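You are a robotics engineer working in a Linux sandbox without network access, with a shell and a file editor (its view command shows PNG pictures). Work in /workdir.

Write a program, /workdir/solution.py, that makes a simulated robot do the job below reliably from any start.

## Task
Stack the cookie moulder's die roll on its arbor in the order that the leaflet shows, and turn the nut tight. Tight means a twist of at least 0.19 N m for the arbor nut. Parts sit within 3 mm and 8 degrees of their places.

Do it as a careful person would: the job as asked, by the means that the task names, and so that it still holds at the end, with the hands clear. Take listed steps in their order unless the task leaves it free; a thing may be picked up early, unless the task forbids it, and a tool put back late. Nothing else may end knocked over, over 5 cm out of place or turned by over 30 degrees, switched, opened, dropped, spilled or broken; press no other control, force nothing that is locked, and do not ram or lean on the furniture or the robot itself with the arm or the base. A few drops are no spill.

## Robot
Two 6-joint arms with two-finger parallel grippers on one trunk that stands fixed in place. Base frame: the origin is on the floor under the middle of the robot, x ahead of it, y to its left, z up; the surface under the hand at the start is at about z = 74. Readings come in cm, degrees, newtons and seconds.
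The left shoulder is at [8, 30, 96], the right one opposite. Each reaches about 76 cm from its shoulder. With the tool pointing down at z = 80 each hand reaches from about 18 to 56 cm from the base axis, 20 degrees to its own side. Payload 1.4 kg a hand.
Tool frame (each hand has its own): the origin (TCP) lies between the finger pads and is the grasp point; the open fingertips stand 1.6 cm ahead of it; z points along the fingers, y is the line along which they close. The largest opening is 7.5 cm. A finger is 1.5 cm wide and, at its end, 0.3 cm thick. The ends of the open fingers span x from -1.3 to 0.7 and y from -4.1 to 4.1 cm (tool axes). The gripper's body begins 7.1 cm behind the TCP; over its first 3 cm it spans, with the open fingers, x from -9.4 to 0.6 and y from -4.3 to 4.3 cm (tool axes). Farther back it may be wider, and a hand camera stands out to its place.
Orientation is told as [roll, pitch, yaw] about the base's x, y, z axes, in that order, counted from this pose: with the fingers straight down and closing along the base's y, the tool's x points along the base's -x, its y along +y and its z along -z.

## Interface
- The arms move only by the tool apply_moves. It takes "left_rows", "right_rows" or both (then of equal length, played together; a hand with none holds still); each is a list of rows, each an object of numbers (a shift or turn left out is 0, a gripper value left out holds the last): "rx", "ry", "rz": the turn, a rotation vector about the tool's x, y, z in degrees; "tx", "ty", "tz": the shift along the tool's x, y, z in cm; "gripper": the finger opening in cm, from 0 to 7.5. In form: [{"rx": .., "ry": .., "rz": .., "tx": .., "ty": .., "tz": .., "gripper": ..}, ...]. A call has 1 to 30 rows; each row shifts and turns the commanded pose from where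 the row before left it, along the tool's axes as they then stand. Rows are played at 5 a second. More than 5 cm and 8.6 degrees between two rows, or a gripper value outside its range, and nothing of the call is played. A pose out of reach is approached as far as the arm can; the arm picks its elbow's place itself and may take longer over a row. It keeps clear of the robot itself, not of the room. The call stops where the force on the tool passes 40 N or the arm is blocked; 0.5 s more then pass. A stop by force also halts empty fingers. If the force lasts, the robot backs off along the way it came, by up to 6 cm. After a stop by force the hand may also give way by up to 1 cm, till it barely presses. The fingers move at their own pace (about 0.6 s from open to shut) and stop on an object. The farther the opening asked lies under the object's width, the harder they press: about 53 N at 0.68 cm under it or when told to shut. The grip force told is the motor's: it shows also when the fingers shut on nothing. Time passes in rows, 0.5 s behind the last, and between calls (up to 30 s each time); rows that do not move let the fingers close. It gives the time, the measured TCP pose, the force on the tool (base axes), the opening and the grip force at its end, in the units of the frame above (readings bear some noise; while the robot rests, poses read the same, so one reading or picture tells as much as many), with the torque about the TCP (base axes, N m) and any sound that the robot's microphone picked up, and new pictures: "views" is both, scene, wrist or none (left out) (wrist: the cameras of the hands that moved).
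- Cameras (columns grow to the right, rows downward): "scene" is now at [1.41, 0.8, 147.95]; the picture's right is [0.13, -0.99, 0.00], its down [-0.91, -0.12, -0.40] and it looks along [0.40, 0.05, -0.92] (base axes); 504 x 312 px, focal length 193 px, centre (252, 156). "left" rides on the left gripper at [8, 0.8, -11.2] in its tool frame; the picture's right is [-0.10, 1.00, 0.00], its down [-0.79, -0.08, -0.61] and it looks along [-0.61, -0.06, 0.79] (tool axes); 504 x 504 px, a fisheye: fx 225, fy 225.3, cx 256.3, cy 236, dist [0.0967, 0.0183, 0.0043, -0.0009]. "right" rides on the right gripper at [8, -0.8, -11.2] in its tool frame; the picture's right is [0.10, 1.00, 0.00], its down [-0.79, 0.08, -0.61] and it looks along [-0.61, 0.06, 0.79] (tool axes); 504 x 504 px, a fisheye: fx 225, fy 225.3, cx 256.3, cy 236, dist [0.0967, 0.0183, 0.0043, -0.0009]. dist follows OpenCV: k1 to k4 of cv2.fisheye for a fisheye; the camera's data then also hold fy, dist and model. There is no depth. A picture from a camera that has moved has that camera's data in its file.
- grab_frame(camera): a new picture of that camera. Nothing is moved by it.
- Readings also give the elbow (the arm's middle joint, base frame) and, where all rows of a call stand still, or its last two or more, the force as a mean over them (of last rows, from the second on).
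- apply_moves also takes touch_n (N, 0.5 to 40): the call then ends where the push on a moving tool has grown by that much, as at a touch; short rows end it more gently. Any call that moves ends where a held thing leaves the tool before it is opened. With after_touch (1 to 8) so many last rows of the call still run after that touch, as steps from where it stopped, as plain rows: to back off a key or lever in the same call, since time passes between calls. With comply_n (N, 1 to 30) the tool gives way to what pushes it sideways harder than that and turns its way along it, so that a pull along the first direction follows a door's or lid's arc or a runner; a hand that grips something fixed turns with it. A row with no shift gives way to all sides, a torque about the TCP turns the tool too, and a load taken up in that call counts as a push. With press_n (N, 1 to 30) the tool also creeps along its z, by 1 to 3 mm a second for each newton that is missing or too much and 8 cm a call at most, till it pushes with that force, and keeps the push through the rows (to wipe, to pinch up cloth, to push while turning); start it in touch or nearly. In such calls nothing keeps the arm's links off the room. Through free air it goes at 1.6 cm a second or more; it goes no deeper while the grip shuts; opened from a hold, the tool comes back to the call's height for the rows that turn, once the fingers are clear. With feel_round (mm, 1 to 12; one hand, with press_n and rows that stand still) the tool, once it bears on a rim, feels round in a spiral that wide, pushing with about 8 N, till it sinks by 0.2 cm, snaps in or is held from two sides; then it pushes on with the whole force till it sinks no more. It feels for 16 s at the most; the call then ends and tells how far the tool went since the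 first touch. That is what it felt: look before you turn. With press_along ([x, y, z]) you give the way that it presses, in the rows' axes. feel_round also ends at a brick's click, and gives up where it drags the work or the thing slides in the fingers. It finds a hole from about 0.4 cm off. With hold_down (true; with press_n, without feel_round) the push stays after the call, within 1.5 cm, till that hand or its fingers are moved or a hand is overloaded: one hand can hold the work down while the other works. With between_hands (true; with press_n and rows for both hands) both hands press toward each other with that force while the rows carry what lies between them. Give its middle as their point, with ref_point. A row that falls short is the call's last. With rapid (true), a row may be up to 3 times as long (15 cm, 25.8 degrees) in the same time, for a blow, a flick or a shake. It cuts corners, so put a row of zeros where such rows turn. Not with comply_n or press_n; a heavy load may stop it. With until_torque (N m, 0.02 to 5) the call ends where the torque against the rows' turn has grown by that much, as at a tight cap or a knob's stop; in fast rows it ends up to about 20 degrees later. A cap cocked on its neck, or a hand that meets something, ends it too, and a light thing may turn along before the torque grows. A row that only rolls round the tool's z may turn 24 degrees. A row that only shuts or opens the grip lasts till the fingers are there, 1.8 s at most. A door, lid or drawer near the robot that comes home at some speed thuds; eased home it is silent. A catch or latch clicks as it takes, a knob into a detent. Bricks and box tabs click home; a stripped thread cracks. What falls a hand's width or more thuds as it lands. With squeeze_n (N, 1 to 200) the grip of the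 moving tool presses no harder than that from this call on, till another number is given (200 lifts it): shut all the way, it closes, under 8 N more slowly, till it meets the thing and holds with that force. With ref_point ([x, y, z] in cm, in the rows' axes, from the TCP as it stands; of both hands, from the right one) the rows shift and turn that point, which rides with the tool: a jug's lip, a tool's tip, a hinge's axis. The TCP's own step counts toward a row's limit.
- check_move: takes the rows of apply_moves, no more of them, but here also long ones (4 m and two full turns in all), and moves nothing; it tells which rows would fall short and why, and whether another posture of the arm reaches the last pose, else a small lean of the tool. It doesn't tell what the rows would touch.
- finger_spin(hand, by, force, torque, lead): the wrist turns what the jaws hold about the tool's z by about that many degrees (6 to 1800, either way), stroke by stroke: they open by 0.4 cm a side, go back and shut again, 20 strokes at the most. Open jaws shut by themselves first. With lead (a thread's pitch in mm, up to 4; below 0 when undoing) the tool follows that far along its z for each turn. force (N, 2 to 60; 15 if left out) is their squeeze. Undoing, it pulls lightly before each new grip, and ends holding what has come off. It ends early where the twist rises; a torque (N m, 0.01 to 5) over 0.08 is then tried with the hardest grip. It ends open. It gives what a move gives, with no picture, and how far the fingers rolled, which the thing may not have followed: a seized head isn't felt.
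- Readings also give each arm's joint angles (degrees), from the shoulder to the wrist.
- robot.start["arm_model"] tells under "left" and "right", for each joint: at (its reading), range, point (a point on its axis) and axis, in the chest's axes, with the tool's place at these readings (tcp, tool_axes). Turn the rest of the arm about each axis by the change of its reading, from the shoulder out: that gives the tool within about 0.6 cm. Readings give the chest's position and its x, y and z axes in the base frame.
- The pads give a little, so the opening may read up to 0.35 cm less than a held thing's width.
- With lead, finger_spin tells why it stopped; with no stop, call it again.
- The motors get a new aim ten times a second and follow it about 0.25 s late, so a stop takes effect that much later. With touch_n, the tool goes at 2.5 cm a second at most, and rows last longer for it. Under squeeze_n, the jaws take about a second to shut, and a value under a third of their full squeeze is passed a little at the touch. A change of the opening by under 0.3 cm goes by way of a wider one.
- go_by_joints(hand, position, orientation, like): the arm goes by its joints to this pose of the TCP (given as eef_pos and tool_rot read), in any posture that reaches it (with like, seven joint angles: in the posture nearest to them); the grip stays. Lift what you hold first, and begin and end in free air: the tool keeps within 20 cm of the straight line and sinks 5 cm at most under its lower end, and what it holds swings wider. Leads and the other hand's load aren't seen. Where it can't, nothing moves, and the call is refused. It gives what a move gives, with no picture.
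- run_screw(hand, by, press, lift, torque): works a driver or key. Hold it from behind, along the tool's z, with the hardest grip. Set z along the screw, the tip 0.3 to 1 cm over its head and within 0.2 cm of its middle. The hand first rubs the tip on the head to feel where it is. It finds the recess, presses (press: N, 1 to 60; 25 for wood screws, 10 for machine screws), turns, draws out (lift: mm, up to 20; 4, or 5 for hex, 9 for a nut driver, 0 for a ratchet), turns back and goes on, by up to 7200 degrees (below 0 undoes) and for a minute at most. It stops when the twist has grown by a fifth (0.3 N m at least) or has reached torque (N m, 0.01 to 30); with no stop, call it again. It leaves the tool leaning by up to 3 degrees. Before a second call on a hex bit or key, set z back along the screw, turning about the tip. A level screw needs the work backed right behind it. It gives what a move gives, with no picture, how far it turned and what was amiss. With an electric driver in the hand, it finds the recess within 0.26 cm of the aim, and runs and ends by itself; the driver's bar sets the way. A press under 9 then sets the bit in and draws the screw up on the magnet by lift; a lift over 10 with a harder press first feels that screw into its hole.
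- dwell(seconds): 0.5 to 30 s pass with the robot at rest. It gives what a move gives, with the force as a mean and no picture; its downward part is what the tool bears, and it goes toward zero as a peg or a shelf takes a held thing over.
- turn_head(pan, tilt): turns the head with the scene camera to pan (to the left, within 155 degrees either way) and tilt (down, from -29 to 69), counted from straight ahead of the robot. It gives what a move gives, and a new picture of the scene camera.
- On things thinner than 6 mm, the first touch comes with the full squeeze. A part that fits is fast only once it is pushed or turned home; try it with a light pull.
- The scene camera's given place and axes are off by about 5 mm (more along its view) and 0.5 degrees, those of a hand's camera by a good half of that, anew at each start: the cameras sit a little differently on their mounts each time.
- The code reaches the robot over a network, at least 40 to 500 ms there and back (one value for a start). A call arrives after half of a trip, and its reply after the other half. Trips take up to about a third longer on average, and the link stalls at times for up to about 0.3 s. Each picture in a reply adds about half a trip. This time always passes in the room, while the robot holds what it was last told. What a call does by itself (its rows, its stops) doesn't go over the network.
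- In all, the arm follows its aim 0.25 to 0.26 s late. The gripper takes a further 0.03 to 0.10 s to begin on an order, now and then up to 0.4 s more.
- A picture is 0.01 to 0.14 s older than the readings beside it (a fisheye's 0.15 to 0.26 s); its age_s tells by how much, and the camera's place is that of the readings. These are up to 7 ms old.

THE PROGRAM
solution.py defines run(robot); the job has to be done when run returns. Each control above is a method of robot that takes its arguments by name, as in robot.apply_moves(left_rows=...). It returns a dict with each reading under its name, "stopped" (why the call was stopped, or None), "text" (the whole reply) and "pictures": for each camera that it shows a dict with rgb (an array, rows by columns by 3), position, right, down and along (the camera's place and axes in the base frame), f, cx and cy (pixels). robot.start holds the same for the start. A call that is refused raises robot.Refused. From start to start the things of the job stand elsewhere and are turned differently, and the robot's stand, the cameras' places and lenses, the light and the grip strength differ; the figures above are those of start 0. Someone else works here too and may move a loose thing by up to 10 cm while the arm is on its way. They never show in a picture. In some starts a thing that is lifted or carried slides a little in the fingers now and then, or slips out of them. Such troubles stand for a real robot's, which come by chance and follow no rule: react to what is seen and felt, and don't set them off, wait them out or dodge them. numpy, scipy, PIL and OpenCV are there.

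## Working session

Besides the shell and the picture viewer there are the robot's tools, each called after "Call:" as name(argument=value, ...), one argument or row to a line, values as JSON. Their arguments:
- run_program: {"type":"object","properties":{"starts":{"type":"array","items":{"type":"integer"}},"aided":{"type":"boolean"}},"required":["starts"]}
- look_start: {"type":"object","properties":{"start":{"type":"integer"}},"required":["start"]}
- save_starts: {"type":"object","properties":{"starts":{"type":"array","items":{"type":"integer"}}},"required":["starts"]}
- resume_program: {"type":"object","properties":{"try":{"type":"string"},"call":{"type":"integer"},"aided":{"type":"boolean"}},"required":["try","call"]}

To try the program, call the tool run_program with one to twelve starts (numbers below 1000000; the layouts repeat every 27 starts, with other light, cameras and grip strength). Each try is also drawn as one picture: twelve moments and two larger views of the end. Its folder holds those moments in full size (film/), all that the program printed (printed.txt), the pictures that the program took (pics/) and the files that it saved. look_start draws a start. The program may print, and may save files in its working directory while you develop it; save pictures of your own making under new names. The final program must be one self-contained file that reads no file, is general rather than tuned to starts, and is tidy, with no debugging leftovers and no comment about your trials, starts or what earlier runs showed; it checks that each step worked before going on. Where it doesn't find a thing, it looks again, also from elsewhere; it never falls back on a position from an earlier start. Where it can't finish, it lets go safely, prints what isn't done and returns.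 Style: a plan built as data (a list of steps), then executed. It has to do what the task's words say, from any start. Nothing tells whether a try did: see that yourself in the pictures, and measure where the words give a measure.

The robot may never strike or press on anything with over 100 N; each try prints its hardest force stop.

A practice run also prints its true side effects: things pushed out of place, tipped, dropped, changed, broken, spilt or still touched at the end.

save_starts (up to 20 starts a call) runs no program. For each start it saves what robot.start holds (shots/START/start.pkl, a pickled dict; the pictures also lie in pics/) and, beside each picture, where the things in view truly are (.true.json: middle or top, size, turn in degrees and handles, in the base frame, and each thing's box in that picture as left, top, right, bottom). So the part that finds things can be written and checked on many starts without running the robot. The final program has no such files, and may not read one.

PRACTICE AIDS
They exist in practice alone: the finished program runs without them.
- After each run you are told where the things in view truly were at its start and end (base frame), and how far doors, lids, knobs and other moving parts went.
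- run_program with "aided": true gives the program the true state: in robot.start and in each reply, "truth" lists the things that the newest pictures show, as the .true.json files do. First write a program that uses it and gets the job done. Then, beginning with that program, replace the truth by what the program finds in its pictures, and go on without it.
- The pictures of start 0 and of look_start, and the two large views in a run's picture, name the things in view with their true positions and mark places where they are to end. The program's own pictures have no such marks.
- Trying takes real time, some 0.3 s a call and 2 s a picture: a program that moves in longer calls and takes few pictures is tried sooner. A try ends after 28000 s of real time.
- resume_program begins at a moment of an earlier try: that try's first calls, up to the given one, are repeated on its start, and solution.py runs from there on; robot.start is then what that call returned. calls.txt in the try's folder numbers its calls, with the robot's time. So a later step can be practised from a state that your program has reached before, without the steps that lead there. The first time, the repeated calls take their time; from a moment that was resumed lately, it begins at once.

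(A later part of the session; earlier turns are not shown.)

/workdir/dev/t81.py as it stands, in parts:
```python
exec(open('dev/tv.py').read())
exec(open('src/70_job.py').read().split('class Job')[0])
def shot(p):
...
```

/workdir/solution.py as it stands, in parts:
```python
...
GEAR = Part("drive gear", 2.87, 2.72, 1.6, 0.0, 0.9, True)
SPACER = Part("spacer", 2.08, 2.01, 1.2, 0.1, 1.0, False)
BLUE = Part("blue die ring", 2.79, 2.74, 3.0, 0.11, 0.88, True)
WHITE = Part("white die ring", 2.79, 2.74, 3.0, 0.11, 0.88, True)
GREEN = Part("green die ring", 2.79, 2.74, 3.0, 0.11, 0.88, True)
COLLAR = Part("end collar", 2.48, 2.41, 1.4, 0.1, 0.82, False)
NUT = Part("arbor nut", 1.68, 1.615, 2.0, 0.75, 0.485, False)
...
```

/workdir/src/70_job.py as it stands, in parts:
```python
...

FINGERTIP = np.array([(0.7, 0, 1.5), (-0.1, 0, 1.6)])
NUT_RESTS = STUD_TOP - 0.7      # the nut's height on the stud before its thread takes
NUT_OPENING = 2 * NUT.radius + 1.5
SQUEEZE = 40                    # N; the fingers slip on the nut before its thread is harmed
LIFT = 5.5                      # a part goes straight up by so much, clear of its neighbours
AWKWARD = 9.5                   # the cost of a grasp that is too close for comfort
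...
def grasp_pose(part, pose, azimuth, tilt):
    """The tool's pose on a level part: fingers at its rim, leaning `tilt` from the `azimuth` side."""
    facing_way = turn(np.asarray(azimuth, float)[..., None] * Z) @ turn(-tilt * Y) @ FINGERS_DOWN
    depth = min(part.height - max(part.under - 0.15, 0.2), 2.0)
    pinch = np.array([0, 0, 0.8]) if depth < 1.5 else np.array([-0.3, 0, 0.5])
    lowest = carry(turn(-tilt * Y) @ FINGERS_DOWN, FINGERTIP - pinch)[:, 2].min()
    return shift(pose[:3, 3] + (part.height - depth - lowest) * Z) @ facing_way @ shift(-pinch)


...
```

```bash
cd /workdir && python3 - <<'E'
p='src/70_job.py'; s=open(p).read()
s=s.replace('''FINGERTIP = np.array([(0.7, 0, 1.5), (-0.1, 0, 1.6)])
''','''FINGERTIP = np.array([(0.7, 0, 1.5), (-0.1, 0, 1.6)])
PINCHES = {GEAR: (-0.1, 0, 1.1),    # the point of the pads, in the tool's frame, that bears on a part's rim
           **dict.fromkeys((SPACER, COLLAR, NUT), (0, 0, 0.8)),
           **dict.fromkeys((BLUE, WHITE, GREEN), (-0.3, 0, 0.5))}
''')
s=s.replace('''    pinch = np.array([0, 0, 0.8]) if depth < 1.5 else np.array([-0.3, 0, 0.5])
''','''    pinch = np.array(PINCHES[part])
''')
open(p,'w').write(s)
E
sh dev/mk.sh && awk 'length>120' solution.py | wc -l; python3 -m pyflakes solution.py 2>&1 | head; cp solution.py dev/solution_run040.py; cp -r src dev/src_run040; grep -n "open(\|truth\|pickle\|import " solution.py; sed -n 123,500p solution.py
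```

```text
0
python3.13: No module named pyflakes
5:import math
6:from collections import namedtuple
7:from contextlib import suppress
8:from itertools import chain, combinations_with_replacement, islice, product
10:import cv2
11:import numpy as np
12:from scipy.ndimage import maximum_filter
13:from scipy.optimize import least_squares, linear_sum_assignment
14:from scipy.sparse.csgraph import dijkstra
15:from scipy.spatial.transform import Rotation
# ---------------------------------------------------------------- pictures and outlines

# Points on a thing's edges. Seen along `ahead`, the thing lies to the left; `lit` is +1 where it is
# the brighter side, -1 where it is the darker one and 0 where either may be.
Outline = namedtuple("Outline", "points ahead lit weight")
Fit = namedtuple("Fit", "pose found")


def joined(outlines):
    return Outline(*(np.concatenate(field) for field in zip(*outlines)))


def only(outline, keep):
    return Outline(*(field[keep] for field in outline))


def polyline(corners, per_side, lit=0, weight=1.0):
    corners = np.asarray(corners, float)
    sides = np.diff(corners, axis=0)
    along = (np.arange(per_side) + 0.5) / per_side
    points = (corners[:-1, None] + along[:, None] * sides[:, None]).reshape(-1, 3)
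    count = len(points)
    return Outline(points, np.repeat(unit(sides), per_side, 0), np.full(count, lit), np.full(count, weight))


def corners_round(radii, angles, z):
    angles = np.radians(angles)
    return np.stack([radii * np.cos(angles), radii * np.sin(angles), np.full(len(angles), z)], -1)


def circle(radius, z, count, lit=0, weight=1.0, centre=(0, 0, 0)):
    corners = corners_round(radius / math.cos(math.pi / count), np.linspace(0, 360, count + 1), z)
    return polyline(corners + centre, 1, lit, weight)


def flanks(radius, low, high, eye, count, weight=1.0):
    """The two sides of an upright cylinder, as the eye sees them."""
    out = math.degrees(math.acos(min(radius / max(length(eye[:2]), 1e-6), 1.0)))
    sides = []
    for angle, heights in ((heading(eye) + out, (low, high)), (heading(eye) - out, (high, low))):
        sides.append(polyline([corners_round(radius, [angle], z)[0] for z in heights], count, 0, weight))
    return joined(sides)


def facing(outline, eye):
    """The stretch of a level outline that lies on the eye's side."""
    return only(outline, np.sum(np.cross(outline.ahead, Z) * (eye - outline.points), -1) > 0)


def unhidden(outline, eye, cylinders):
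    """What the upright cylinders (radius, low, high) on the z axis leave to be seen."""
    sight = eye - outline.points
    keep = np.ones(len(sight), bool)
    for radius, low, high in cylinders:
        enter, leave = ((z - outline.points[:, 2]) / sight[:, 2] for z in (low, high))
        nearest = -np.sum(outline.points[:, :2] * sight[:, :2], -1) / np.sum(sight[:, :2] ** 2, -1)
        nearest = np.clip(nearest, np.maximum(enter, 0), np.maximum(leave, 0))
        distance = length((outline.points + nearest[:, None] * sight)[:, :2])
        keep &= (leave < 0.005) | (distance > radius + 0.12)
    return only(outline, keep)


def part_outline(part, eye, turned=True, wall=1.0):
    """A part's edges, those of its wall weighted by `wall`; with `turned` false, only what is alike at any turn."""
    dark = 0 if part is SPACER else -1
    if part.hexed and turned:
        corners = corners_round(part.bore / math.cos(math.pi / 6), np.arange(30, 391, 60), part.height)
        bore = polyline(corners, 4, dark)
    else:
        bore = circle(part.bore * (1.05 if part.hexed else 1), part.height, 20, dark)
    if part is GEAR and turned:
        angles = (np.arange(25)[:, None] * 15 + [-4.2, -2.2, 2.2, 4.2]).ravel()[:97]
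        teeth = polyline(corners_round(np.resize([2.58, 2.83, 2.83, 2.58], 97), angles, part.height), 1, 0, 0.6)
        return joined([bore, teeth, flanks(part.radius, 0, part.height, eye, 4, wall)])
    return joined([bore, circle(part.face, part.height, 48),
                   facing(circle(part.radius, part.under, 28, 0, 0.4 * wall), eye),
                   flanks(part.radius, part.under, part.height, eye, 3, 0.5 * wall)])


def stack_cylinders(stack):
    """The arbor and the parts on it as (radius, low, high)."""
    cylinders = [(BOSS_RADIUS, PLATE_TOP, BOSS_TOP), (SHAFT_RADIUS, BOSS_TOP, STUD_FOOT),
                 (STUD_RADIUS, STUD_FOOT, STUD_TOP)]
    for count, part in enumerate(stack):
        cylinders.append((part.radius, seat(stack[:count]), seat(stack[:count + 1])))
    return cylinders


def seat(stack):
    """The height over the arbor's foot at which the next part comes to sit."""
    return BOSS_TOP + sum(part.height for part in stack)


def foot_outline(eye, stack):
    corners = np.array([(1, 1), (-1, 1), (-1, -1), (1, -1), (1, 1)])
    pieces = [polyline(np.c_[corners * PLATE_HALF, np.full(5, PLATE_TOP)], 10, 0, 0.4)]
    pieces += [circle(BOLT_RADIUS, BOLT_TOP, 10, 1, 1.0, (x, y, 0)) for x, y in corners[:4] * BOLT_HALF]
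    if not stack:
        pieces.append(circle(BOSS_RADIUS, BOSS_TOP - 0.15, 20, 1, 0.6))
    return unhidden(joined(pieces), eye, stack_cylinders(stack))


def top_outline(eye, stack):
    """What is still bare of stud, neck and shaft, and the rims of the uppermost smooth, wide parts."""
    hiders = stack_cylinders(stack)
    rims = [unhidden(circle(part.radius, seat(stack[:count + 1]), 40, 0, 0.6), eye, hiders)
            for count, part in enumerate(stack) if part not in (GEAR, SPACER, NUT)]
    if NUT in stack:
        return joined(rims[-2:])
    bare = joined([circle(STUD_RADIUS - 0.02, STUD_TOP, 14, 0, 1.2),
                   flanks(STUD_RADIUS + 0.02, STUD_FOOT, STUD_TOP, eye, 6),
                   facing(circle(STUD_RADIUS + 0.1, STUD_FOOT, 16), eye),
                   facing(circle(NECK_RADIUS, NECK_TOP, 20), eye),
                   flanks(NECK_RADIUS, SHAFT_TOP, NECK_TOP, eye, 3),
                   facing(circle(SHAFT_RADIUS, SHAFT_TOP, 16, 0, 0.6), eye),
                   flanks(SHAFT_RADIUS, SHAFT_TOP - 6, SHAFT_TOP, eye, 8, 0.7)])
    return joined([only(bare, bare.points[:, 2] > seat(stack) + 0.3)] + rims[-1:])


def finger_outline(opening):
    """The two fingers' edges in the tool frame, as the hand's camera sees them."""
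    edge = np.array([(0.6, 1.65, -3.3), (0.6, 0.75, -1), (0.6, 0.5, 0), (0.6, 0.35, 1.2), (0.6, 0.15, 1.45),
                     (-0.1, 0, 1.5), (-0.8, 0, 1), (-1.55, 0, 0), (-3.1, 0, -2)]) + opening / 2 * Y
    return joined([polyline(edge, 4, -1), polyline((edge * [1, -1, 1])[::-1], 4, -1)])


class Picture:
    """A camera's picture and the means to lay outlines over it."""

    def __init__(self, shot, pose=None):
        if pose is None:
            pose = shift(shot["position"])
            axes = np.array([shot["right"], shot["down"], shot["along"]]).T
            pose[:3, :3] = Rotation.from_matrix(axes).as_matrix()
        self.pose = pose
        self.focal = np.array([shot["f"], shot.get("fy", shot["f"])])
        self.centre = np.array([shot["cx"], shot["cy"]], float)
        self.bend = shot["dist"] if shot.get("model") == "fisheye" else None
        self.rgb = cv2.GaussianBlur(np.asarray(shot["rgb"], np.float32), (0, 0), 0.5)
        self.clear = np.zeros(self.rgb.shape[:2], np.uint8)
        self.clear[2:-2, 2:-2] = 1
        if self.bend is not None:
            rows, columns = np.indices(self.clear.shape)
            self.clear[np.hypot(columns - self.centre[0], rows - self.centre[1]) > 1.2 * self.focal[0]] = 0
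        self.slopes = {}

    def eye(self, pose):
        """Where the camera is in a thing's own frame."""
        return (inverse(pose) @ self.pose)[:3, 3]

    def pixels(self, points):
        seen = (np.asarray(points, float) - self.pose[:3, 3]) @ self.pose[:3, :3]
        if self.bend is None:
            return seen[..., :2] / np.maximum(seen[..., 2:], 1e-3) * self.focal + self.centre
        off_axis = np.maximum(np.hypot(seen[..., 0], seen[..., 1]), 1e-9)
        angle = np.arctan2(off_axis, seen[..., 2])
        bent = angle * np.polyval([*self.bend[::-1], 1.0], angle ** 2)
        return seen[..., :2] * (bent / off_axis)[..., None] * self.focal + self.centre

    def hide(self, points):
        """Leave out what lies behind the hull of these points."""
        hull = cv2.convexHull(np.round(self.pixels(points)).astype(np.int32))
        cv2.fillConvexPoly(self.clear, hull, 0)
        cv2.polylines(self.clear, [hull], True, 0, 3)

    def cells(self, pixels):
        """Row and column of the nearest pixel."""
        return (np.clip(pixels[..., 1] + 0.5, 0, self.clear.shape[0] - 1).astype(int),
                np.clip(pixels[..., 0] + 0.5, 0, self.clear.shape[1] - 1).astype(int))

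    def sees(self, points):
        return self.clear[self.cells(self.pixels(points))] > 0

    def sample(self, pixels):
        table = np.atleast_2d(pixels[..., 0]).astype(np.float32), np.atleast_2d(pixels[..., 1]).astype(np.float32)
        found = cv2.remap(self.rgb, *table, cv2.INTER_LINEAR, borderMode=cv2.BORDER_REPLICATE)
        return found.reshape(pixels.shape[:-1] + (3,))

    def colours(self, points):
        return self.sample(self.pixels(points))

    def trace(self, outline, poses):
        """An outline's pixels, and the direction into the thing at each."""
        pixels = self.pixels(carry(poses, outline.points))
        ahead = unit(self.pixels(carry(poses, outline.points + 0.01 * outline.ahead)) - pixels)
        return pixels, ahead[..., ::-1] * [1, -1]

    def scores(self, outline, poses, blur):
        """For each pose, how well the outline runs along edges of the picture (at most 1)."""
        if blur not in self.slopes:
            smooth = np.log(cv2.GaussianBlur(self.rgb, (0, 0), blur) + 25)
            scale = (blur + 0.7) / 8 * self.clear[..., None]
            self.slopes[blur] = [cv2.Sobel(smooth, -1, *order) * scale for order in ((1, 0), (0, 1))]
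        results = []
        for first in range(0, len(poses), 2000):
            pixels, inward = self.trace(outline, poses[first:first + 2000])
            right, down = (slope[self.cells(pixels)] for slope in self.slopes[blur])
            across = right * inward[..., :1] + down * inward[..., 1:]
            along = right * inward[..., 1:] - down * inward[..., :1]
            rise = np.where(outline.lit == 0, length(across), outline.lit * across.sum(-1) / math.sqrt(3))
            results.append((np.tanh(rise / 0.2) - 0.7 * np.tanh(length(along) / 0.2)) @ outline.weight)
        return np.concatenate(results) / outline.weight.sum()

    def best(self, outline, poses, blur):
        return poses[np.argmax(self.scores(outline, poses, blur))]

    def contenders(self, outline, poses, blur, unlikely):
        """The few best poses that lie apart in the picture, each with its merit."""
        merits = self.scores(outline, poses, blur) - unlikely
        marks = self.pixels(carry(poses, outline.points.mean(0, keepdims=True)))[:, 0]
        for _ in range(4):
            best = np.argmax(merits)
            yield merits[best] - unlikely[best], poses[best]
            merits[length(marks - marks[best]) < 3.5] = -np.inf

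    def edges(self, pixels, inward, lit, reach):
        """How far inward of each pixel the nearest good edge lies, and its contrast."""
        steps = span(reach + 1.5, 0.25)
        profile = self.sample(pixels[:, None] + steps[:, None] * inward[:, None])
        change, steps = profile[:, 6:] - profile[:, :-6], steps[3:-3]
        rise = np.where(lit[:, None] == 0, length(change), lit[:, None] * change.sum(-1) / math.sqrt(3))
        crest = (rise >= maximum_filter(rise, (1, 5))) & (np.abs(steps) <= reach) & (rise > 0)
        merit = crest * np.sqrt(np.abs(rise)) * np.exp(-0.5 * (steps / reach) ** 2)
        rows, peak = np.arange(len(rise)), np.argmax(merit, 1)
        height = np.where(crest[rows, peak], rise[rows, peak], 0)
        mass = np.maximum(rise - 0.6 * height[:, None], 0) * (np.abs(steps - steps[peak, None]) <= 1)
        offset = mass @ steps / np.maximum(mass.sum(1), 1e-6)
        return offset, height / (profile[rows, peak + 3].mean(-1) + 25)

    def fit(self, outline_at, start, doubt, expected=None, reaches=(3, 2.5, 2, 1.5, 1.5, 1.2)):
        """Lay an outline onto the picture's edges.

        `doubt` tells how far the pose may turn about, and shift along, the axes of `expected`.
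        """
        pose, expected = start, start if expected is None else expected
        nudges = np.array([turn(0.01 * axis) for axis in (X, Y, Z)] + [shift(0.01 * axis) for axis in (X, Y, Z)])
        stiffness = np.diag(1 / np.square(doubt, dtype=float))
        found = 0.0
        for reach in reaches:
            whole = outline_at(self.eye(pose))
            outline = only(whole, self.sees(carry(pose, whole.points)))
            if len(outline.points) < 0.35 * len(whole.points):
                return Fit(pose, 0.0)
            pixels, inward = self.trace(outline, pose)
            offset, contrast = self.edges(pixels, inward, outline.lit, reach)
            moves = self.pixels(carry(pose @ nudges, outline.points)) - pixels
            slope = np.sum(moves * inward, -1).T / 0.01
            trust = outline.weight * np.clip(contrast / 0.15, 0, 1) ** 2 / 0.5 ** 2
            away = inverse(expected) @ pose
            away, step = np.r_[turn_of(away), away[:3, 3]], np.zeros(6)
            for _ in range(5):
                weight = trust / (1 + ((offset - slope @ step) / (0.3 * reach)) ** 2)
                step = np.linalg.solve(slope.T * weight @ slope + stiffness,
                                       slope.T * weight @ offset - stiffness @ away)
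            pose = pose @ shift(step[3:]) @ turn(step[:3])
            found = np.average((np.abs(offset - slope @ step) < 0.8) & (contrast > 0.05), weights=outline.weight)
        return Fit(pose, found)


def fit_foot(picture, expected, stack, rough, doubt):
    """The arbor's pose by its foot alone."""
    eye, foot = picture.pose[:3, 3], expected[:3, 3]
    sight = unit(foot - eye)
    across = unit(np.cross(sight, Z))
    axes = np.array([across, np.cross(sight, across), sight])
    swing, roll, stretch = (11, 9, 0.08) if rough else (3.5, 2.5, 0.03)
    turns = turn_about(eye, grid(span(swing, 0.5), span(swing, 0.5), span(roll, 3 if rough else 2.5)) @ axes)
    poses = np.concatenate([turns @ shift(k * (foot - eye)) @ expected for k in span(stretch, stretch)])
    start = picture.best(foot_outline(picture.eye(expected), stack), poses, 1.6)
    return picture.fit(lambda at: foot_outline(at, stack), start, doubt, expected).pose


def fit_arbor(picture, expected, stack, rough):
    """The arbor's pose in a hand camera's picture; `rough` widens the search for a first look."""
    doubt, slant = ((4, 4, 6, 2, 2, 2), 6) if rough else ((0.8, 0.8, 2, 1, 1, 1), 2)
    leans = grid(span(1.5 * slant, 0.2), span(1.5 * slant, 0.2), [0])
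    if rough or picture.sees(carry(expected, foot_outline(picture.eye(expected), stack).points)).mean() > 0.5:
        pieces, poses = (top_outline, foot_outline), fit_foot(picture, expected, stack, rough, doubt) @ turn(leans)
    else:
        pieces, poses = (top_outline,), expected @ shift(0.5 * leans)
    fits = []
    for merit, start in picture.contenders(top_outline(picture.eye(expected), stack), poses, 0.9,
                                           0.1 * (length(leans) / slant) ** 2):
        pose = picture.fit(lambda eye: joined([piece(eye, stack) for piece in pieces]), start, doubt, expected,
                           (2, 1.5, 1.2, 1.2)).pose
        found = [picture.fit(lambda eye: piece(eye, stack), pose, np.full(6, 1e-3), reaches=(1.2,)).found
                 for piece in pieces]
        fits.append((merit + found[0], Fit(pose, min(found))))
    return max(fits, key=lambda fit: fit[0])[1]


def fit_part(picture, part, expected, offsets, unlikely, doubt, wall=1.0):
    """A part's pose in a hand camera's picture, sought at these offsets from the expected one."""
    def plain(eye):
        return part_outline(part, eye, False, wall)

    fits = [(merit, picture.fit(plain, start, doubt, expected, (2.5, 2, 1.5, 1.2, 1.2)))
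            for merit, start in picture.contenders(plain(picture.eye(expected)), expected @ offsets, 1.2, unlikely)]
    fit = max(fits, key=lambda fit: fit[0] + fit[1].found)[1]
    if not part.hexed:
        return fit
    spins = turn(span(30, 1)[:, None] * Z)
    shifts = shift(grid(span(0.1, 0.05), span(0.1, 0.05), [0]))
    spin, nudge = divmod(np.argmax(picture.scores(part_outline(part, picture.eye(fit.pose)),
                                                  (fit.pose @ shifts @ spins[:, None]).reshape(-1, 4, 4), 0.7)),
                         len(shifts))
    return picture.fit(lambda eye: part_outline(part, eye, True, wall), fit.pose @ shifts[nudge] @ spins[spin],
                       (*doubt[:2], 10, *doubt[3:]), expected @ spins[spin], (1.5, 1.5, 1.2, 1.2))


def fit_held(picture, part, tool, grip):
    """The pose of a part in the fingers, where it may have slid down or tipped.

    Poses that show the face edge-on are held back, since any one edge would match all of its outline.
    """
    across = grip[1, :3]
    moves = grid(span(0.9, 0.3), span(0.1, 0.1), np.arange(0.6, -min(part.height, 2.2), -0.1), span(9, 3))
    slides = shift(moves[:, :3] @ [np.cross(across, Z), across, Z])
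    tips = turn_about(part.height / 2 * Z, moves[:, 3:] * across)
    eyes = (inverse(tool @ grip @ slides @ tips) @ picture.pose)[:, :3, 3]
    unlikely = length(moves * [0.2, 0, 0.12, 0.03]) ** 2 + 0.3 * np.maximum(1.5 - eyes[:, 2] + part.height, 0)
    return fit_part(picture, part, tool @ grip, slides @ tips, unlikely, (1.5, 1.5, 3, 0.5, 0.5, 1))


def fit_loose(picture, part, expected, reach):
    """The pose of a part on the bench, sought within `reach` of the expected one."""
    moves = grid(span(reach, 0.15), span(reach, 0.15), span(0.6, 0.3 if reach < 1 else 0.6))
    unlikely = 0.05 * (length(moves) / reach) ** 2
    return fit_part(picture, part, expected, shift(moves), unlikely, (0.7, 0.7, 1, 2, 2, 1), wall=2.5)


def fit_stacked(picture, arbor, stack):
    """How high on the arbor the last part of the stack is."""
    part, low = stack[-1], seat(stack[:-1])

    def outline_at(eye):
        rim = part_outline(part, eye)
        return unhidden(only(rim, length(rim.points[:, :2]) > part.bore + 0.5), eye, [(part.bore, 0, part.height + 4)])

    heights = np.arange(low - 0.8, STUD_TOP + 0.3, 0.1)
    poses = arbor @ shift(heights[:, None] * Z)
    scores = np.concatenate([picture.scores(outline_at(picture.eye(batch[0])), batch, 0.8)
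                             for batch in np.array_split(poses, 6)])
    return picture.fit(outline_at, poses[np.argmax(scores)], (0.3, 0.3, 2, 0.04, 0.04, 0.5), reaches=(2, 1.5, 1.2))


def fit_fingers(picture, tool, opening):
    """Where the tool truly is before its own camera."""
    outline = finger_outline(opening)
    start = picture.best(outline, tool @ shift(grid(span(0.7, 0.1), span(0.7, 0.1), span(0.6, 0.2))), 1.2)
    return picture.fit(lambda eye: outline, start, (0.3, 0.3, 0.3, 0.3, 0.3, 0.3), tool)


def hide_part(picture, part, pose):
    picture.hide(carry(pose, np.concatenate([circle(part.radius, z, 16).points for z in (0, part.height)])))


def hide_hand(picture, tool, opening):
    finger = np.array([(0.6, 0.4, 1.5), (-0.8, 0, 1.1), (-0.1, 0, 1.55), (-6, 0, -6), (0.6, 2.6, -5.5), (0.6, 0, -7)])
    for side in (1, -1):
        picture.hide(carry(tool, (finger + opening / 2 * Y) * [1, side, 1]))
    picture.hide(carry(tool, grid([-9, 0.6], [-5, 0, 5], [-6.6, -16])))




# ---------------------------------------------------------------- how an arm is built

SIDES = {"left": 1, "right": -1}
LIMITS = np.array([(-148, 173), (-88, 118), (20, 175), (-88, 88), (2, 178), (-118, 118)], float)
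UPPER_ARM, FOREARM, WRIST, HAND = 26.4, np.array([-6, 0, 24.5]), 7.4, np.array([4.4, 0, 16.63])
CAMERA = np.array([8.0, 0, -11.1])
TRUNK_RADIUS = 9.0
BASE_CORNER = (15.0, 85.0)      # x and z of the front edge of the robot's base
DRAG = np.array([0.23, 0.55, 0.55, 0.65, 0.4, 0.4])     # how far friction holds each joint behind its aim
LEVER = np.array([0.85, 0.85, 0.6, 0.4, 0.3, 0.1])      # about how far each joint's degree takes the tool
READY = np.array([0.0, -20, 110, 60, 90, 0])
PARKED = np.array([-35.0, -20, 110, 60, 90, 0])
```

Call:
run_program(
  starts=[3001,3003,3005,3007,3009,3011,3013,3015,3017,3019,3021,3023],
)

```text
start 3001: the program ran to its end; ended at 916 s after 380 calls; force stops 0; side effects: none; picture: runs/040_start3001/film.png
truly, at the start (base frame, cm): drive gear middle [32.7, 10.5, 74.8], turned 2.0 degrees; spacer middle [55.6, -6.5, 74.6], turned -4.0 degrees; blue die ring middle [47.5, 15.1, 75.5], turned -118.0 degrees; spacer middle [40.9, 6.9, 74.6], turned 11.0 degrees; white die ring middle [52.8, 6.1, 75.5], turned -104.0 degrees; spacer middle [44.1, -15.4, 74.6], turned -112.0 degrees; green die ring middle [31.2, -4.2, 75.5], turned 114.0 degrees; end collar middle [40.3, -1.3, 74.7], turned -26.0 degrees; arbor nut middle [31.0, -16.1, 75.0], turned -129.0 degrees; jam cookie middle [38.7, 31.1, 75.8], turned -78.0 degrees; jam cookie middle [44.8, 31.1, 75.8], turned -39.0 degrees; striped cookie middle [32.1, 31.1, 75.9], turned 115.0 degrees; cocoa cookie middle [38.6, 38.2, 75.8], turned -169.0 degrees; cocoa cookie middle [45.2, 38.3, 75.8], turned 31.0 degrees; cookie board middle [45.0, 38.2, 74.5], turned -90.0 degrees; cocoa cookie middle [31.9, 38.1, 75.8], turned -147.0 degrees
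truly, at the end (base frame, cm): drive gear middle [47.0, -4.0, 77.0], turned -30.0 degrees; blue die ring middle [47.0, -4.0, 80.5], turned -149.0 degrees; white die ring middle [47.0, -4.0, 84.7], turned -149.0 degrees; spacer middle [47.0, -4.0, 78.4], turned -96.0 degrees; green die ring middle [47.0, -4.0, 88.9], turned 152.0 degrees; end collar middle [47.1, -4.0, 91.1], turned -72.0 degrees; arbor nut middle [47.0, -4.0, 92.9], turned -118.0 degrees; cocoa cookie middle [31.9, 45.1, 75.8], turned 87.0 degrees; cocoa cookie middle [31.9, 38.1, 75.8], turned -147.0 degrees; stop pin middle [51.0, 53.2, 84.8], turned 180.0 degrees; jam cookie middle [38.5, 45.2, 75.8], turned 31.0 degrees; cocoa cookie middle [38.6, 38.2, 75.8], turned -169.0 degrees; striped cookie middle [32.1, 31.1, 75.9], turned 115.0 degrees; jam cookie middle [38.7, 31.1, 75.8], turned -78.0 degrees; jam cookie middle [45.2, 45.4, 75.8], turned -73.0 degrees; cocoa cookie middle [45.2, 38.3, 75.8], turned 31.0 degrees
put on the part of panel 6: the white die ring is not where it was
The die roll is stacked and its nut is tight.

start 3003: the program ran to its end; ended at 853 s after 402 calls; force stops 0; side effects: none; picture: runs/040_start3003/film.png
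truly, at the start (base frame, cm): drive gear middle [32.4, -1.8, 74.8], turned 16.0 degrees; spacer middle [52.5, -17.6, 74.6], turned 152.0 degrees; blue die ring middle [57.3, 17.9, 75.5], turned 64.0 degrees; spacer middle [40.5, -12.8, 74.6], turned -152.0 degrees; white die ring middle [47.9, 26.3, 75.5], turned -83.0 degrees; spacer middle [59.6, 2.8, 74.6], turned -128.0 degrees; green die ring middle [40.5, -0.3, 75.5], turned 180.0 degrees; end collar middle [54.1, -8.7, 74.7], turned -75.0 degrees; arbor nut middle [45.5, 13.9, 75.0], turned -34.0 degrees; striped cookie middle [37.1, 36.1, 75.9], turned 115.0 degrees; jam cookie middle [43.7, 36.1, 75.8], turned -78.0 degrees; jam cookie middle [49.8, 36.1, 75.8], turned -39.0 degrees; cocoa cookie middle [36.9, 43.1, 75.8], turned -147.0 degrees; cocoa cookie middle [43.6, 43.2, 75.8], turned -169.0 degrees; cocoa cookie middle [50.2, 43.3, 75.8], turned 31.0 degrees; striped cookie middle [56.4, 36.2, 75.9], turned 71.0 degrees
truly, at the end (base frame, cm): drive gear middle [52.0, 1.0, 77.0], turned 30.0 degrees; spacer middle [52.1, 1.1, 86.8], turned 178.0 degrees; blue die ring middle [52.0, 1.0, 80.5], turned 29.0 degrees; white die ring middle [52.0, 1.0, 84.7], turned -89.0 degrees; green die ring middle [52.0, 1.0, 88.9], turned 149.0 degrees; end collar middle [52.0, 1.0, 91.1], turned -99.0 degrees; arbor nut middle [52.0, 1.0, 92.9], turned -43.0 degrees; cocoa cookie middle [36.9, 43.1, 75.8], turned -147.0 degrees; cocoa cookie middle [36.9, 50.1, 75.8], turned 87.0 degrees; striped cookie middle [37.1, 36.1, 75.9], turned 115.0 degrees; cocoa cookie middle [43.6, 43.2, 75.8], turned -169.0 degrees; jam cookie middle [43.5, 50.2, 75.8], turned 31.0 degrees; jam cookie middle [43.7, 36.1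, 75.8], turned -78.0 degrees; stop pin middle [56.0, 58.2, 84.8], turned 180.0 degrees; cocoa cookie middle [50.2, 43.3, 75.8], turned 31.0 degrees; jam cookie middle [50.2, 50.4, 75.8], turned -73.0 degrees
put on the part of panel 8: the green die ring is not where it was
turn the nut tight: the fingers missed the nut
The die roll is stacked and its nut is tight.

start 3005: the program ran to its end; ended at 638 s after 314 calls; force stops 0; side effects: none; picture: runs/040_start3005/film.png
truly, at the start (base frame, cm): drive gear middle [31.8, -12.7, 74.8], turned -38.0 degrees; spacer middle [30.5, -20.5, 74.6], turned 88.0 degrees; blue die ring middle [55.5, 21.4, 75.5], turned -8.0 degrees; spacer middle [41.2, -13.7, 74.6], turned 179.0 degrees; white die ring middle [32.7, 14.9, 75.5], turned -138.0 degrees; spacer middle [57.0, -5.8, 74.6], turned -91.0 degrees; green die ring middle [35.2, 3.6, 75.5], turned -23.0 degrees; end collar middle [26.7, 0.6, 74.7], turned 109.0 degrees; arbor nut middle [51.4, -15.3, 75.0], turned -162.0 degrees; jam cookie middle [38.7, 36.1, 75.8], turned -78.0 degrees; jam cookie middle [44.8, 36.1, 75.8], turned -39.0 degrees; striped cookie middle [32.1, 36.1, 75.9], turned 115.0 degrees; striped cookie middle [51.4, 36.2, 75.9], turned 71.0 degrees; cocoa cookie middle [38.6, 43.2, 75.8], turned -169.0 degrees; cocoa cookie middle [45.2, 43.3, 75.8], turned 31.0 degrees; cookie board middle [45.0, 43.2, 74.5], turned -90.0 degrees
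truly, at the end (base frame, cm): drive gear middle [47.0, 1.0, 77.0], turned -30.0 degrees; blue die ring middle [47.0, 1.0, 80.5], turned -29.0 degrees; spacer middle [47.0, 1.0, 82.6], turned -143.0 degrees; white die ring middle [47.0, 1.0, 84.7], turned -152.0 degrees; spacer middle [47.0, 1.0, 86.8], turned -91.0 degrees; green die ring middle [47.0, 1.0, 88.9], turned -28.0 degrees; end collar middle [47.1, 1.0, 91.1], turned 75.0 degrees; arbor nut middle [47.0, 1.0, 92.9], turned -142.0 degrees; cocoa cookie middle [31.9, 43.1, 75.8], turned -147.0 degrees; cocoa cookie middle [31.9, 50.1, 75.8], turned 87.0 degrees; striped cookie middle [32.1, 36.1, 75.9], turned 115.0 degrees; cocoa cookie middle [38.6, 43.2, 75.8], turned -169.0 degrees; jam cookie middle [38.5, 50.2, 75.8], turned 31.0 degrees; jam cookie middle [38.7, 36.1, 75.8], turned -78.0 degrees; stop pin middle [51.0, 58.2, 84.8], turned 180.0 degrees; cocoa cookie middle [45.2, 43.3, 75.8], turned 31.0 degrees
put on the part of panel 5: the spacer is not where it was
The die roll is stacked and its nut is tight.

start 3007: the program ran to its end; ended at 628 s after 315 calls; force stops 0; side effects: none; picture: runs/040_start3007/film.png
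truly, at the start (base frame, cm): drive gear middle [35.4, 29.8, 74.8], turned -35.0 degrees; spacer middle [38.7, -7.4, 74.6], turned -108.0 degrees; blue die ring middle [51.2, 30.2, 75.5], turned -119.0 degrees; spacer middle [31.3, -9.8, 74.6], turned 60.0 degrees; white die ring middle [56.1, 17.5, 75.5], turned -17.0 degrees; spacer middle [56.2, 2.1, 74.6], turned -34.0 degrees; green die ring middle [43.1, 17.1, 75.5], turned -6.0 degrees; end collar middle [48.0, -7.7, 74.7], turned -151.0 degrees; arbor nut middle [55.1, 10.2, 75.0], turned -160.0 degrees; jam cookie middle [38.7, 41.1, 75.8], turned -78.0 degrees; jam cookie middle [44.8, 41.1, 75.8], turned -39.0 degrees; striped cookie middle [32.1, 41.1, 75.9], turned 115.0 degrees; striped cookie middle [51.4, 41.2, 75.9], turned 71.0 degrees; cocoa cookie middle [38.6, 48.2, 75.8], turned -169.0 degrees; cocoa cookie middle [45.2, 48.3, 75.8], turned 31.0 degrees; cocoa cookie middle [31.9, 48.1, 75.8], turned -147.0 degrees
truly, at the end (base frame, cm): drive gear middle [47.0, 6.0, 77.0], turned -30.0 degrees; blue die ring middle [47.0, 6.0, 80.5], turned -150.0 degrees; spacer middle [47.0, 6.0, 82.6], turned 85.0 degrees; white die ring middle [47.0, 6.0, 84.7], turned 29.0 degrees; spacer middle [47.1, 6.0, 86.8], turned -48.0 degrees; green die ring middle [47.0, 6.0, 88.9], turned 26.0 degrees; end collar middle [47.0, 6.0, 91.1], turned -165.0 degrees; arbor nut middle [47.0, 6.0, 92.9], turned -153.0 degrees; striped cookie middle [32.1, 41.1, 75.9], turned 115.0 degrees; cocoa cookie middle [31.9, 48.1, 75.8], turned -147.0 degrees; cocoa cookie middle [31.9, 55.1, 75.8], turned 87.0 degrees; jam cookie middle [38.7, 41.1, 75.8], turned -78.0 degrees; cocoa cookie middle [38.6, 48.2,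 75.8], turned -169.0 degrees; jam cookie middle [38.5, 55.2, 75.8], turned 31.0 degrees; jam cookie middle [44.8, 41.1, 75.8], turned -39.0 degrees; cocoa cookie middle [45.2, 48.3, 75.8], turned 31.0 degrees
put on the part of panel 10: the fingers missed the arbor nut
The die roll is stacked and its nut is tight.

start 3009: the program ran to its end; ended at 644 s after 324 calls; force stops 0; side effects: none; picture: runs/040_start3009/film.png
truly, at the start (base frame, cm): drive gear middle [36.0, 12.1, 74.8], turned -102.0 degrees; spacer middle [41.4, -19.6, 74.6], turned -67.0 degrees; blue die ring middle [31.5, 25.1, 75.5], turned -20.0 degrees; spacer middle [52.0, -10.5, 74.6], turned -46.0 degrees; white die ring middle [50.1, 12.3, 75.5], turned 129.0 degrees; spacer middle [44.5, -8.7, 74.6], turned -108.0 degrees; green die ring middle [43.0, 26.9, 75.5], turned 113.0 degrees; end collar middle [30.3, -4.1, 74.7], turned -153.0 degrees; arbor nut middle [34.2, -11.9, 75.0], turned 127.0 degrees; jam cookie middle [38.7, 36.1, 75.8], turned -78.0 degrees; jam cookie middle [44.8, 36.1, 75.8], turned -39.0 degrees; striped cookie middle [32.1, 36.1, 75.9], turned 115.0 degrees; striped cookie middle [51.4, 36.2, 75.9], turned 71.0 degrees; cocoa cookie middle [38.6, 43.2, 75.8], turned -169.0 degrees; cocoa cookie middle [45.2, 43.3, 75.8], turned 31.0 degrees; cookie board middle [45.0, 43.2, 74.5], turned -90.0 degrees
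truly, at the end (base frame, cm): drive gear middle [47.0, 1.0, 77.0], turned -90.0 degrees; blue die ring middle [47.0, 1.0, 80.5], turned -30.0 degrees; spacer middle [47.0, 0.9, 86.8], turned -32.0 degrees; white die ring middle [47.0, 1.0, 84.7], turned 150.0 degrees; green die ring middle [47.0, 1.0, 88.9], turned 148.0 degrees; end collar middle [47.1, 1.0, 91.1], turned -133.0 degrees; arbor nut middle [47.0, 1.0, 92.9], turned 147.0 degrees; cocoa cookie middle [31.9, 43.1, 75.8], turned -147.0 degrees; cocoa cookie middle [31.9, 50.1, 75.8], turned 87.0 degrees; striped cookie middle [32.1, 36.1, 75.9], turned 115.0 degrees; cocoa cookie middle [38.6, 43.2, 75.8], turned -169.0 degrees; jam cookie middle [38.5, 50.2, 75.8], turned 31.0 degrees; jam cookie middle [38.7, 36.1, 75.8], turned -78.0 degrees; stop pin middle [51.0, 58.2, 84.8], turned 180.0 degrees; cocoa cookie middle [45.2, 43.3, 75.8], turned 31.0 degrees; jam cookie middle [45.2, 50.4, 75.8], turned -73.0 degrees
put on the part of panel 8: the green die ring is not where it was
The die roll is stacked and its nut is tight.

start 3011: the program ran to its end; ended at 670 s after 334 calls; force stops 0; side effects: none; picture: runs/040_start3011/film.png
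truly, at the start (base frame, cm): drive gear middle [55.3, -5.2, 74.8], turned 174.0 degrees; spacer middle [46.5, -10.0, 74.6], turned -113.0 degrees; blue die ring middle [47.3, 22.2, 75.5], turned 169.0 degrees; spacer middle [33.4, -9.9, 74.6], turned -37.0 degrees; white die ring middle [42.3, 13.7, 75.5], turned -72.0 degrees; spacer middle [33.0, -0.1, 74.6], turned -42.0 degrees; green die ring middle [57.4, 18.0, 75.5], turned -30.0 degrees; end collar middle [42.9, 1.8, 74.7], turned -110.0 degrees; arbor nut middle [38.7, 23.7, 75.0], turned 75.0 degrees; striped cookie middle [37.1, 41.1, 75.9], turned 115.0 degrees; jam cookie middle [43.7, 41.1, 75.8], turned -78.0 degrees; jam cookie middle [49.8, 41.1, 75.8], turned -39.0 degrees; cocoa cookie middle [36.9, 48.1, 75.8], turned -147.0 degrees; cocoa cookie middle [43.6, 48.2, 75.8], turned -169.0 degrees; striped cookie middle [56.4, 41.2, 75.9], turned 71.0 degrees; cocoa cookie middle [50.2, 48.3, 75.8], turned 31.0 degrees
truly, at the end (base frame, cm): drive gear middle [52.0, 6.0, 77.0], turned 150.0 degrees; spacer middle [52.0, 6.0, 86.8], turned -91.0 degrees; blue die ring middle [52.0, 6.0, 80.5], turned 91.0 degrees; white die ring middle [52.0, 6.0, 84.7], turned -91.0 degrees; spacer middle [51.9, 6.0, 82.6], turned -14.0 degrees; green die ring middle [52.0, 6.0, 88.9], turned -29.0 degrees; end collar middle [52.0, 6.0, 91.1], turned -135.0 degrees; arbor nut middle [52.0, 6.0, 92.9], turned 65.0 degrees; cocoa cookie middle [36.9, 48.1, 75.8], turned -147.0 degrees; striped cookie middle [37.1, 41.1, 75.9], turned 115.0 degrees; cocoa cookie middle [36.9, 55.1, 75.8], turned 87.0 degrees; cocoa cookie middle [43.6, 48.2, 75.8], turned -169.0 degrees; jam cookie middle [43.7, 41.1,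 75.8], turned -78.0 degrees; jam cookie middle [43.5, 55.2, 75.8], turned 31.0 degrees; jam cookie middle [49.8, 41.1, 75.8], turned -39.0 degrees; cocoa cookie middle [50.2, 48.3, 75.8], turned 31.0 degrees
The die roll is stacked and its nut is tight.

start 3013: the program ran to its end; ended at 695 s after 335 calls; force stops 0; side effects: none; picture: runs/040_start3013/film.png
truly, at the start (base frame, cm): drive gear middle [34.1, 7.5, 74.8], turned 153.0 degrees; spacer middle [48.3, -12.3, 74.6], turned 81.0 degrees; blue die ring middle [34.6, 16.6, 75.5], turned 158.0 degrees; spacer middle [60.4, 4.6, 74.6], turned 17.0 degrees; white die ring middle [42.9, 3.0, 75.5], turned -104.0 degrees; spacer middle [58.9, -2.5, 74.6], turned 175.0 degrees; green die ring middle [45.3, 16.9, 75.5], turned 112.0 degrees; end collar middle [40.2, -5.9, 74.7], turned 124.0 degrees; arbor nut middle [56.3, 15.3, 75.0], turned 62.0 degrees; striped cookie middle [37.1, 41.1, 75.9], turned 115.0 degrees; jam cookie middle [43.7, 41.1, 75.8], turned -78.0 degrees; jam cookie middle [49.8, 41.1, 75.8], turned -39.0 degrees; cocoa cookie middle [36.9, 48.1, 75.8], turned -147.0 degrees; cocoa cookie middle [43.6, 48.2, 75.8], turned -169.0 degrees; striped cookie middle [56.4, 41.2, 75.9], turned 71.0 degrees; cocoa cookie middle [50.2, 48.3, 75.8], turned 31.0 degrees
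truly, at the end (base frame, cm): drive gear middle [52.0, 6.0, 77.0], turned -150.0 degrees; blue die ring middle [52.0, 6.0, 80.5], turned 150.0 degrees; spacer middle [52.0, 6.1, 82.6], turned -3.0 degrees; white die ring middle [52.0, 6.0, 84.7], turned -90.0 degrees; spacer middle [52.0, 6.0, 86.8], turned -176.0 degrees; green die ring middle [52.0, 6.0, 88.9], turned 87.0 degrees; end collar middle [52.0, 6.0, 91.1], turned 142.0 degrees; arbor nut middle [52.0, 6.0, 92.9], turned 91.0 degrees; cocoa cookie middle [36.9, 48.1, 75.8], turned -147.0 degrees; striped cookie middle [37.1, 41.1, 75.9], turned 115.0 degrees; cocoa cookie middle [36.9, 55.1, 75.8], turned 87.0 degrees; cocoa cookie middle [43.6, 48.2, 75.8], turned -169.0 degrees; jam cookie middle [43.7, 41.1, 75.8], turned -78.0 degrees; jam cookie middle [43.5, 55.2, 75.8], turned 31.0 degrees; jam cookie middle [49.8, 41.1, 75.8], turned -39.0 degrees; cocoa cookie middle [50.2, 48.3, 75.8], turned 31.0 degrees
The die roll is stacked and its nut is tight.

start 3015: the program ran to its end; ended at 766 s after 338 calls; force stops 0; side effects: none; picture: runs/040_start3015/film.png
truly, at the start (base frame, cm): drive gear middle [50.4, 21.4, 74.8], turned 135.0 degrees; spacer middle [33.5, -14.5, 74.6], turned 153.0 degrees; blue die ring middle [47.7, 10.1, 75.5], turned -7.0 degrees; spacer middle [54.6, -12.8, 74.6], turned 46.0 degrees; white die ring middle [45.4, -14.2, 75.5], turned -103.0 degrees; spacer middle [56.3, 4.9, 74.6], turned -59.0 degrees; green die ring middle [34.7, -0.2, 75.5], turned 91.0 degrees; end collar middle [41.3, -23.3, 74.7], turned -172.0 degrees; arbor nut middle [37.6, -8.2, 75.0], turned -10.0 degrees; jam cookie middle [38.7, 31.1, 75.8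], turned -78.0 degrees; jam cookie middle [44.8, 31.1, 75.8], turned -39.0 degrees; striped cookie middle [32.1, 31.1, 75.9], turned 115.0 degrees; cocoa cookie middle [38.6, 38.2, 75.8], turned -169.0 degrees; cocoa cookie middle [45.2, 38.3, 75.8], turned 31.0 degrees; cookie board middle [45.0, 38.2, 74.5], turned -90.0 degrees; cocoa cookie middle [31.9, 38.1, 75.8], turned -147.0 degrees
truly, at the end (base frame, cm): drive gear middle [47.0, -4.0, 77.0], turned 90.0 degrees; spacer middle [47.0, -4.0, 82.6], turned -177.0 degrees; blue die ring middle [47.0, -4.0, 80.5], turned -30.0 degrees; spacer middle [47.0, -4.0, 86.8], turned 61.0 degrees; white die ring middle [47.0, -4.0, 84.7], turned -151.0 degrees; spacer middle [47.0, -4.0, 78.4], turned -97.0 degrees; green die ring middle [47.0, -4.0, 88.9], turned 33.0 degrees; end collar middle [47.0, -4.0, 91.1], turned -152.0 degrees; arbor nut middle [47.0, -4.0, 92.9], turned -10.0 degrees; cocoa cookie middle [31.9, 45.1, 75.8], turned 87.0 degrees; cocoa cookie middle [31.9, 38.1, 75.8], turned -147.0 degrees; stop pin middle [51.0, 53.2, 84.8], turned 180.0 degrees; jam cookie middle [38.5, 45.2, 75.8], turned 31.0 degrees; cocoa cookie middle [38.6, 38.2, 75.8], turned -169.0 degrees; striped cookie middle [32.1, 31.1, 75.9], turned 115.0 degrees; jam cookie middle [38.7, 31.1, 75.8], turned -78.0 degrees
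The die roll is stacked and its nut is tight.

start 3017: the program ran to its end; ended at 628 s after 301 calls; force stops 0; side effects: none; picture: runs/040_start3017/film.png
truly, at the start (base frame, cm): drive gear middle [41.7, -21.8, 74.8], turned -64.0 degrees; spacer middle [32.9, -25.5, 74.6], turned 15.0 degrees; blue die ring middle [67.4, -16.0, 75.5], turned 32.0 degrees; spacer middle [35.0, -36.0, 74.6], turned -123.0 degrees; white die ring middle [54.9, -26.0, 75.5], turned 142.0 degrees; spacer middle [29.1, -32.1, 74.6], turned -117.0 degrees; green die ring middle [59.2, -8.4, 75.5], turned 87.0 degrees; end collar middle [44.8, -11.7, 74.7], turned -144.0 degrees; arbor nut middle [46.3, -38.8, 75.0], turned -117.0 degrees; leaflet middle [59.0, -46.2, 87.3], turned -135.0 degrees; cocoa cookie middle [63.7, 11.4, 75.8], turned 168.0 degrees; striped cookie middle [58.8, 6.4, 75.9], turned 70.0 degrees; cocoa cookie middle [68.6, 16.4, 75.8], turned 42.0 degrees; cocoa cookie middle [68.5, 6.8, 75.8], turned 146.0 degrees; jam cookie middle [63.5, 1.7, 75.8], turned -123.0 degrees; jam cookie middle [73.3, 11.8, 75.8], turned -14.0 degrees
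truly, at the end (base frame, cm): drive gear middle [44.5, -29.0, 77.0], turned -15.0 degrees; spacer middle [44.6, -29.0, 82.6], turned -6.0 degrees; blue die ring middle [44.6, -29.0, 80.5], turned 44.0 degrees; spacer middle [44.6, -29.0, 78.4], turned -107.0 degrees; white die ring middle [44.5, -29.0, 84.7], turned 165.0 degrees; spacer middle [44.5, -29.0, 86.8], turned -62.0 degrees; green die ring middle [44.6, -29.0, 88.9], turned 46.0 degrees; end collar middle [44.6, -29.0, 91.1], turned -164.0 degrees; arbor nut middle [44.5, -29.0, 92.9], turned -112.0 degrees; leaflet middle [59.0, -46.2, 87.3], turned -135.0 degrees
The die roll is stacked and its nut is tight.

start 3019: the program ran to its end; ended at 638 s after 315 calls; force stops 0; side effects: none; picture: runs/040_start3019/film.png
truly, at the start (base frame, cm): drive gear middle [34.4, 16.3, 74.8], turned 90.0 degrees; spacer middle [34.8, 2.3, 74.6], turned -11.0 degrees; blue die ring middle [53.0, 14.4, 75.5], turned -135.0 degrees; spacer middle [38.7, -10.0, 74.6], turned -13.0 degrees; white die ring middle [51.9, -13.0, 75.5], turned -143.0 degrees; spacer middle [52.9, -23.4, 74.6], turned -125.0 degrees; green die ring middle [42.5, 13.7, 75.5], turned 115.0 degrees; end collar middle [30.3, -22.2, 74.7], turned 37.0 degrees; arbor nut middle [41.5, 5.0, 75.0], turned -47.0 degrees; jam cookie middle [38.7, 31.1, 75.8], turned -78.0 degrees; jam cookie middle [44.8, 31.1, 75.8], turned -39.0 degrees; striped cookie middle [32.1, 31.1, 75.9], turned 115.0 degrees; cocoa cookie middle [38.6, 38.2, 75.8], turned -169.0 degrees; cocoa cookie middle [45.2, 38.3, 75.8], turned 31.0 degrees; cookie board middle [45.0, 38.2, 74.5], turned -90.0 degrees; cocoa cookie middle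 [31.9, 38.1, 75.8], turned -147.0 degrees
truly, at the end (base frame, cm): drive gear middle [47.0, -4.0, 77.0], turned 90.0 degrees; spacer middle [47.0, -4.0, 82.6], turned -1.0 degrees; blue die ring middle [47.0, -4.0, 80.5], turned -150.0 degrees; spacer middle [47.0, -3.9, 86.8], turned -13.0 degrees; white die ring middle [47.0, -4.0, 84.7], turned 151.0 degrees; green die ring middle [47.0, -4.0, 88.9], turned 90.0 degrees; end collar middle [47.1, -4.0, 91.1], turned 12.0 degrees; arbor nut middle [47.0, -4.0, 92.9], turned -69.0 degrees; cocoa cookie middle [31.9, 45.1, 75.8], turned 87.0 degrees; cocoa cookie middle [31.9, 38.1, 75.8], turned -147.0 degrees; stop pin middle [51.0, 53.2, 84.8], turned 180.0 degrees; jam cookie middle [38.5, 45.2, 75.8], turned 31.0 degrees; cocoa cookie middle [38.6, 38.2, 75.8], turned -169.0 degrees; striped cookie middle [32.1, 31.1, 75.9], turned 115.0 degrees; jam cookie middle [38.7, 31.1, 75.8], turned -78.0 degrees; jam cookie middle [45.2, 45.4, 75.8], turned -73.0 degrees
put on the part of panel 3: the spacer is not where it was
The die roll is stacked and its nut is tight.

start 3021: the program ran to its end; ended at 707 s after 324 calls; force stops 0; side effects: none; picture: runs/040_start3021/film.png
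truly, at the start (base frame, cm): drive gear middle [46.0, -9.7, 74.8], turned 44.0 degrees; spacer middle [54.9, -29.6, 74.6], turned 77.0 degrees; blue die ring middle [67.7, -17.3, 75.5], turned -175.0 degrees; spacer middle [54.2, -18.4, 74.6], turned -110.0 degrees; white die ring middle [47.4, -35.9, 75.5], turned -176.0 degrees; spacer middle [36.5, -37.1, 74.6], turned -12.0 degrees; green die ring middle [55.0, -3.1, 75.5], turned -91.0 degrees; end collar middle [29.2, -21.7, 74.7], turned 87.0 degrees; arbor nut middle [38.4, -20.9, 75.0], turned -133.0 degrees; leaflet middle [58.3, -47.2, 87.3], turned -136.0 degrees; cocoa cookie middle [63.7, 11.4, 75.8], turned 168.0 degrees; striped cookie middle [58.8, 6.4, 75.9], turned 70.0 degrees; cocoa cookie middle [68.6, 16.4, 75.8], turned 42.0 degrees; jam cookie middle [63.5, 1.7, 75.8], turned -123.0 degrees; cocoa cookie middle [68.5, 6.8, 75.8], turned 146.0 degrees; jam cookie middle [73.3, 11.8, 75.8], turned -14.0 degrees
truly, at the end (base frame, cm): drive gear middle [44.5, -29.0, 77.0], turned 45.0 degrees; spacer middle [44.6, -29.0, 86.8], turned 46.0 degrees; blue die ring middle [44.6, -29.0, 80.5], turned 165.0 degrees; spacer middle [44.6, -28.9, 82.6], turned -114.0 degrees; white die ring middle [44.6, -29.0, 84.7], turned -135.0 degrees; spacer middle [44.6, -28.9, 78.4], turned -2.0 degrees; green die ring middle [44.6, -29.0, 88.9], turned -132.0 degrees; end collar middle [44.5, -29.0, 91.1], turned 37.0 degrees; arbor nut middle [44.5, -29.0, 92.9], turned -163.0 degrees; leaflet middle [58.3, -47.2, 87.3], turned -136.0 degrees
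put on the part of panel 4: the blue die ring is pushed aside
The die roll is stacked and its nut is tight.

start 3023: the program ran to its end; ended at 613 s after 318 calls; force stops 0; side effects: none; picture: runs/040_start3023/film.png
truly, at the start (base frame, cm): drive gear middle [47.6, 23.1, 74.8], turned -165.0 degrees; spacer middle [32.3, 19.4, 74.6], turned 93.0 degrees; blue die ring middle [36.4, 30.8, 75.5], turned 94.0 degrees; spacer middle [53.5, -0.7, 74.6], turned -32.0 degrees; white die ring middle [60.5, 27.5, 75.5], turned 156.0 degrees; spacer middle [41.2, 2.0, 74.6], turned 13.0 degrees; green die ring middle [56.2, 36.6, 75.5], turned -76.0 degrees; end collar middle [41.0, 9.6, 74.7], turned 141.0 degrees; arbor nut middle [39.2, -7.0, 75.0], turned -166.0 degrees; striped cookie middle [37.1, 46.1, 75.9], turned 115.0 degrees; jam cookie middle [43.7, 46.1, 75.8], turned -78.0 degrees; jam cookie middle [49.8, 46.1, 75.8], turned -39.0 degrees; striped cookie middle [56.4, 46.2, 75.9], turned 71.0 degrees; cocoa cookie middle [36.9, 53.1, 75.8], turned -147.0 degrees; cocoa cookie middle [43.6, 53.2, 75.8], turned -169.0 degrees; cocoa cookie middle [50.2, 53.3, 75.8], turned 31.0 degrees
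truly, at the end (base frame, cm): drive gear middle [52.0, 11.0, 77.0], turned -151.0 degrees; blue die ring middle [52.0, 11.0, 80.5], turned 30.0 degrees; spacer middle [52.0, 11.0, 86.8], turned -47.0 degrees; white die ring middle [52.0, 11.0, 84.7], turned 150.0 degrees; green die ring middle [52.0, 11.0, 88.9], turned -93.0 degrees; end collar middle [52.1, 11.0, 91.1], turned 151.0 degrees; arbor nut middle [52.0, 11.0, 92.9], turned -141.0 degrees; striped cookie middle [37.1, 46.1, 75.9], turned 115.0 degrees; cocoa cookie middle [36.9, 53.1, 75.8], turned -147.0 degrees; jam cookie middle [43.7, 46.1, 75.8], turned -78.0 degrees; cocoa cookie middle [36.9, 60.1, 75.8], turned 87.0 degrees; cocoa cookie middle [43.6, 53.2, 75.8], turned -169.0 degrees; jam cookie middle [43.5, 60.2, 75.8], turned 31.0 degrees; jam cookie middle [49.8, 46.1, 75.8], turned -39.0 degrees; cocoa cookie middle [50.2, 53.3, 75.8], turned 31.0 degrees; cookie board middle [50.0, 53.2, 74.5], turned -90.0 degrees
put on the part of panel 9: the end collar is pushed aside
The die roll is stacked and its nut is tight.
```

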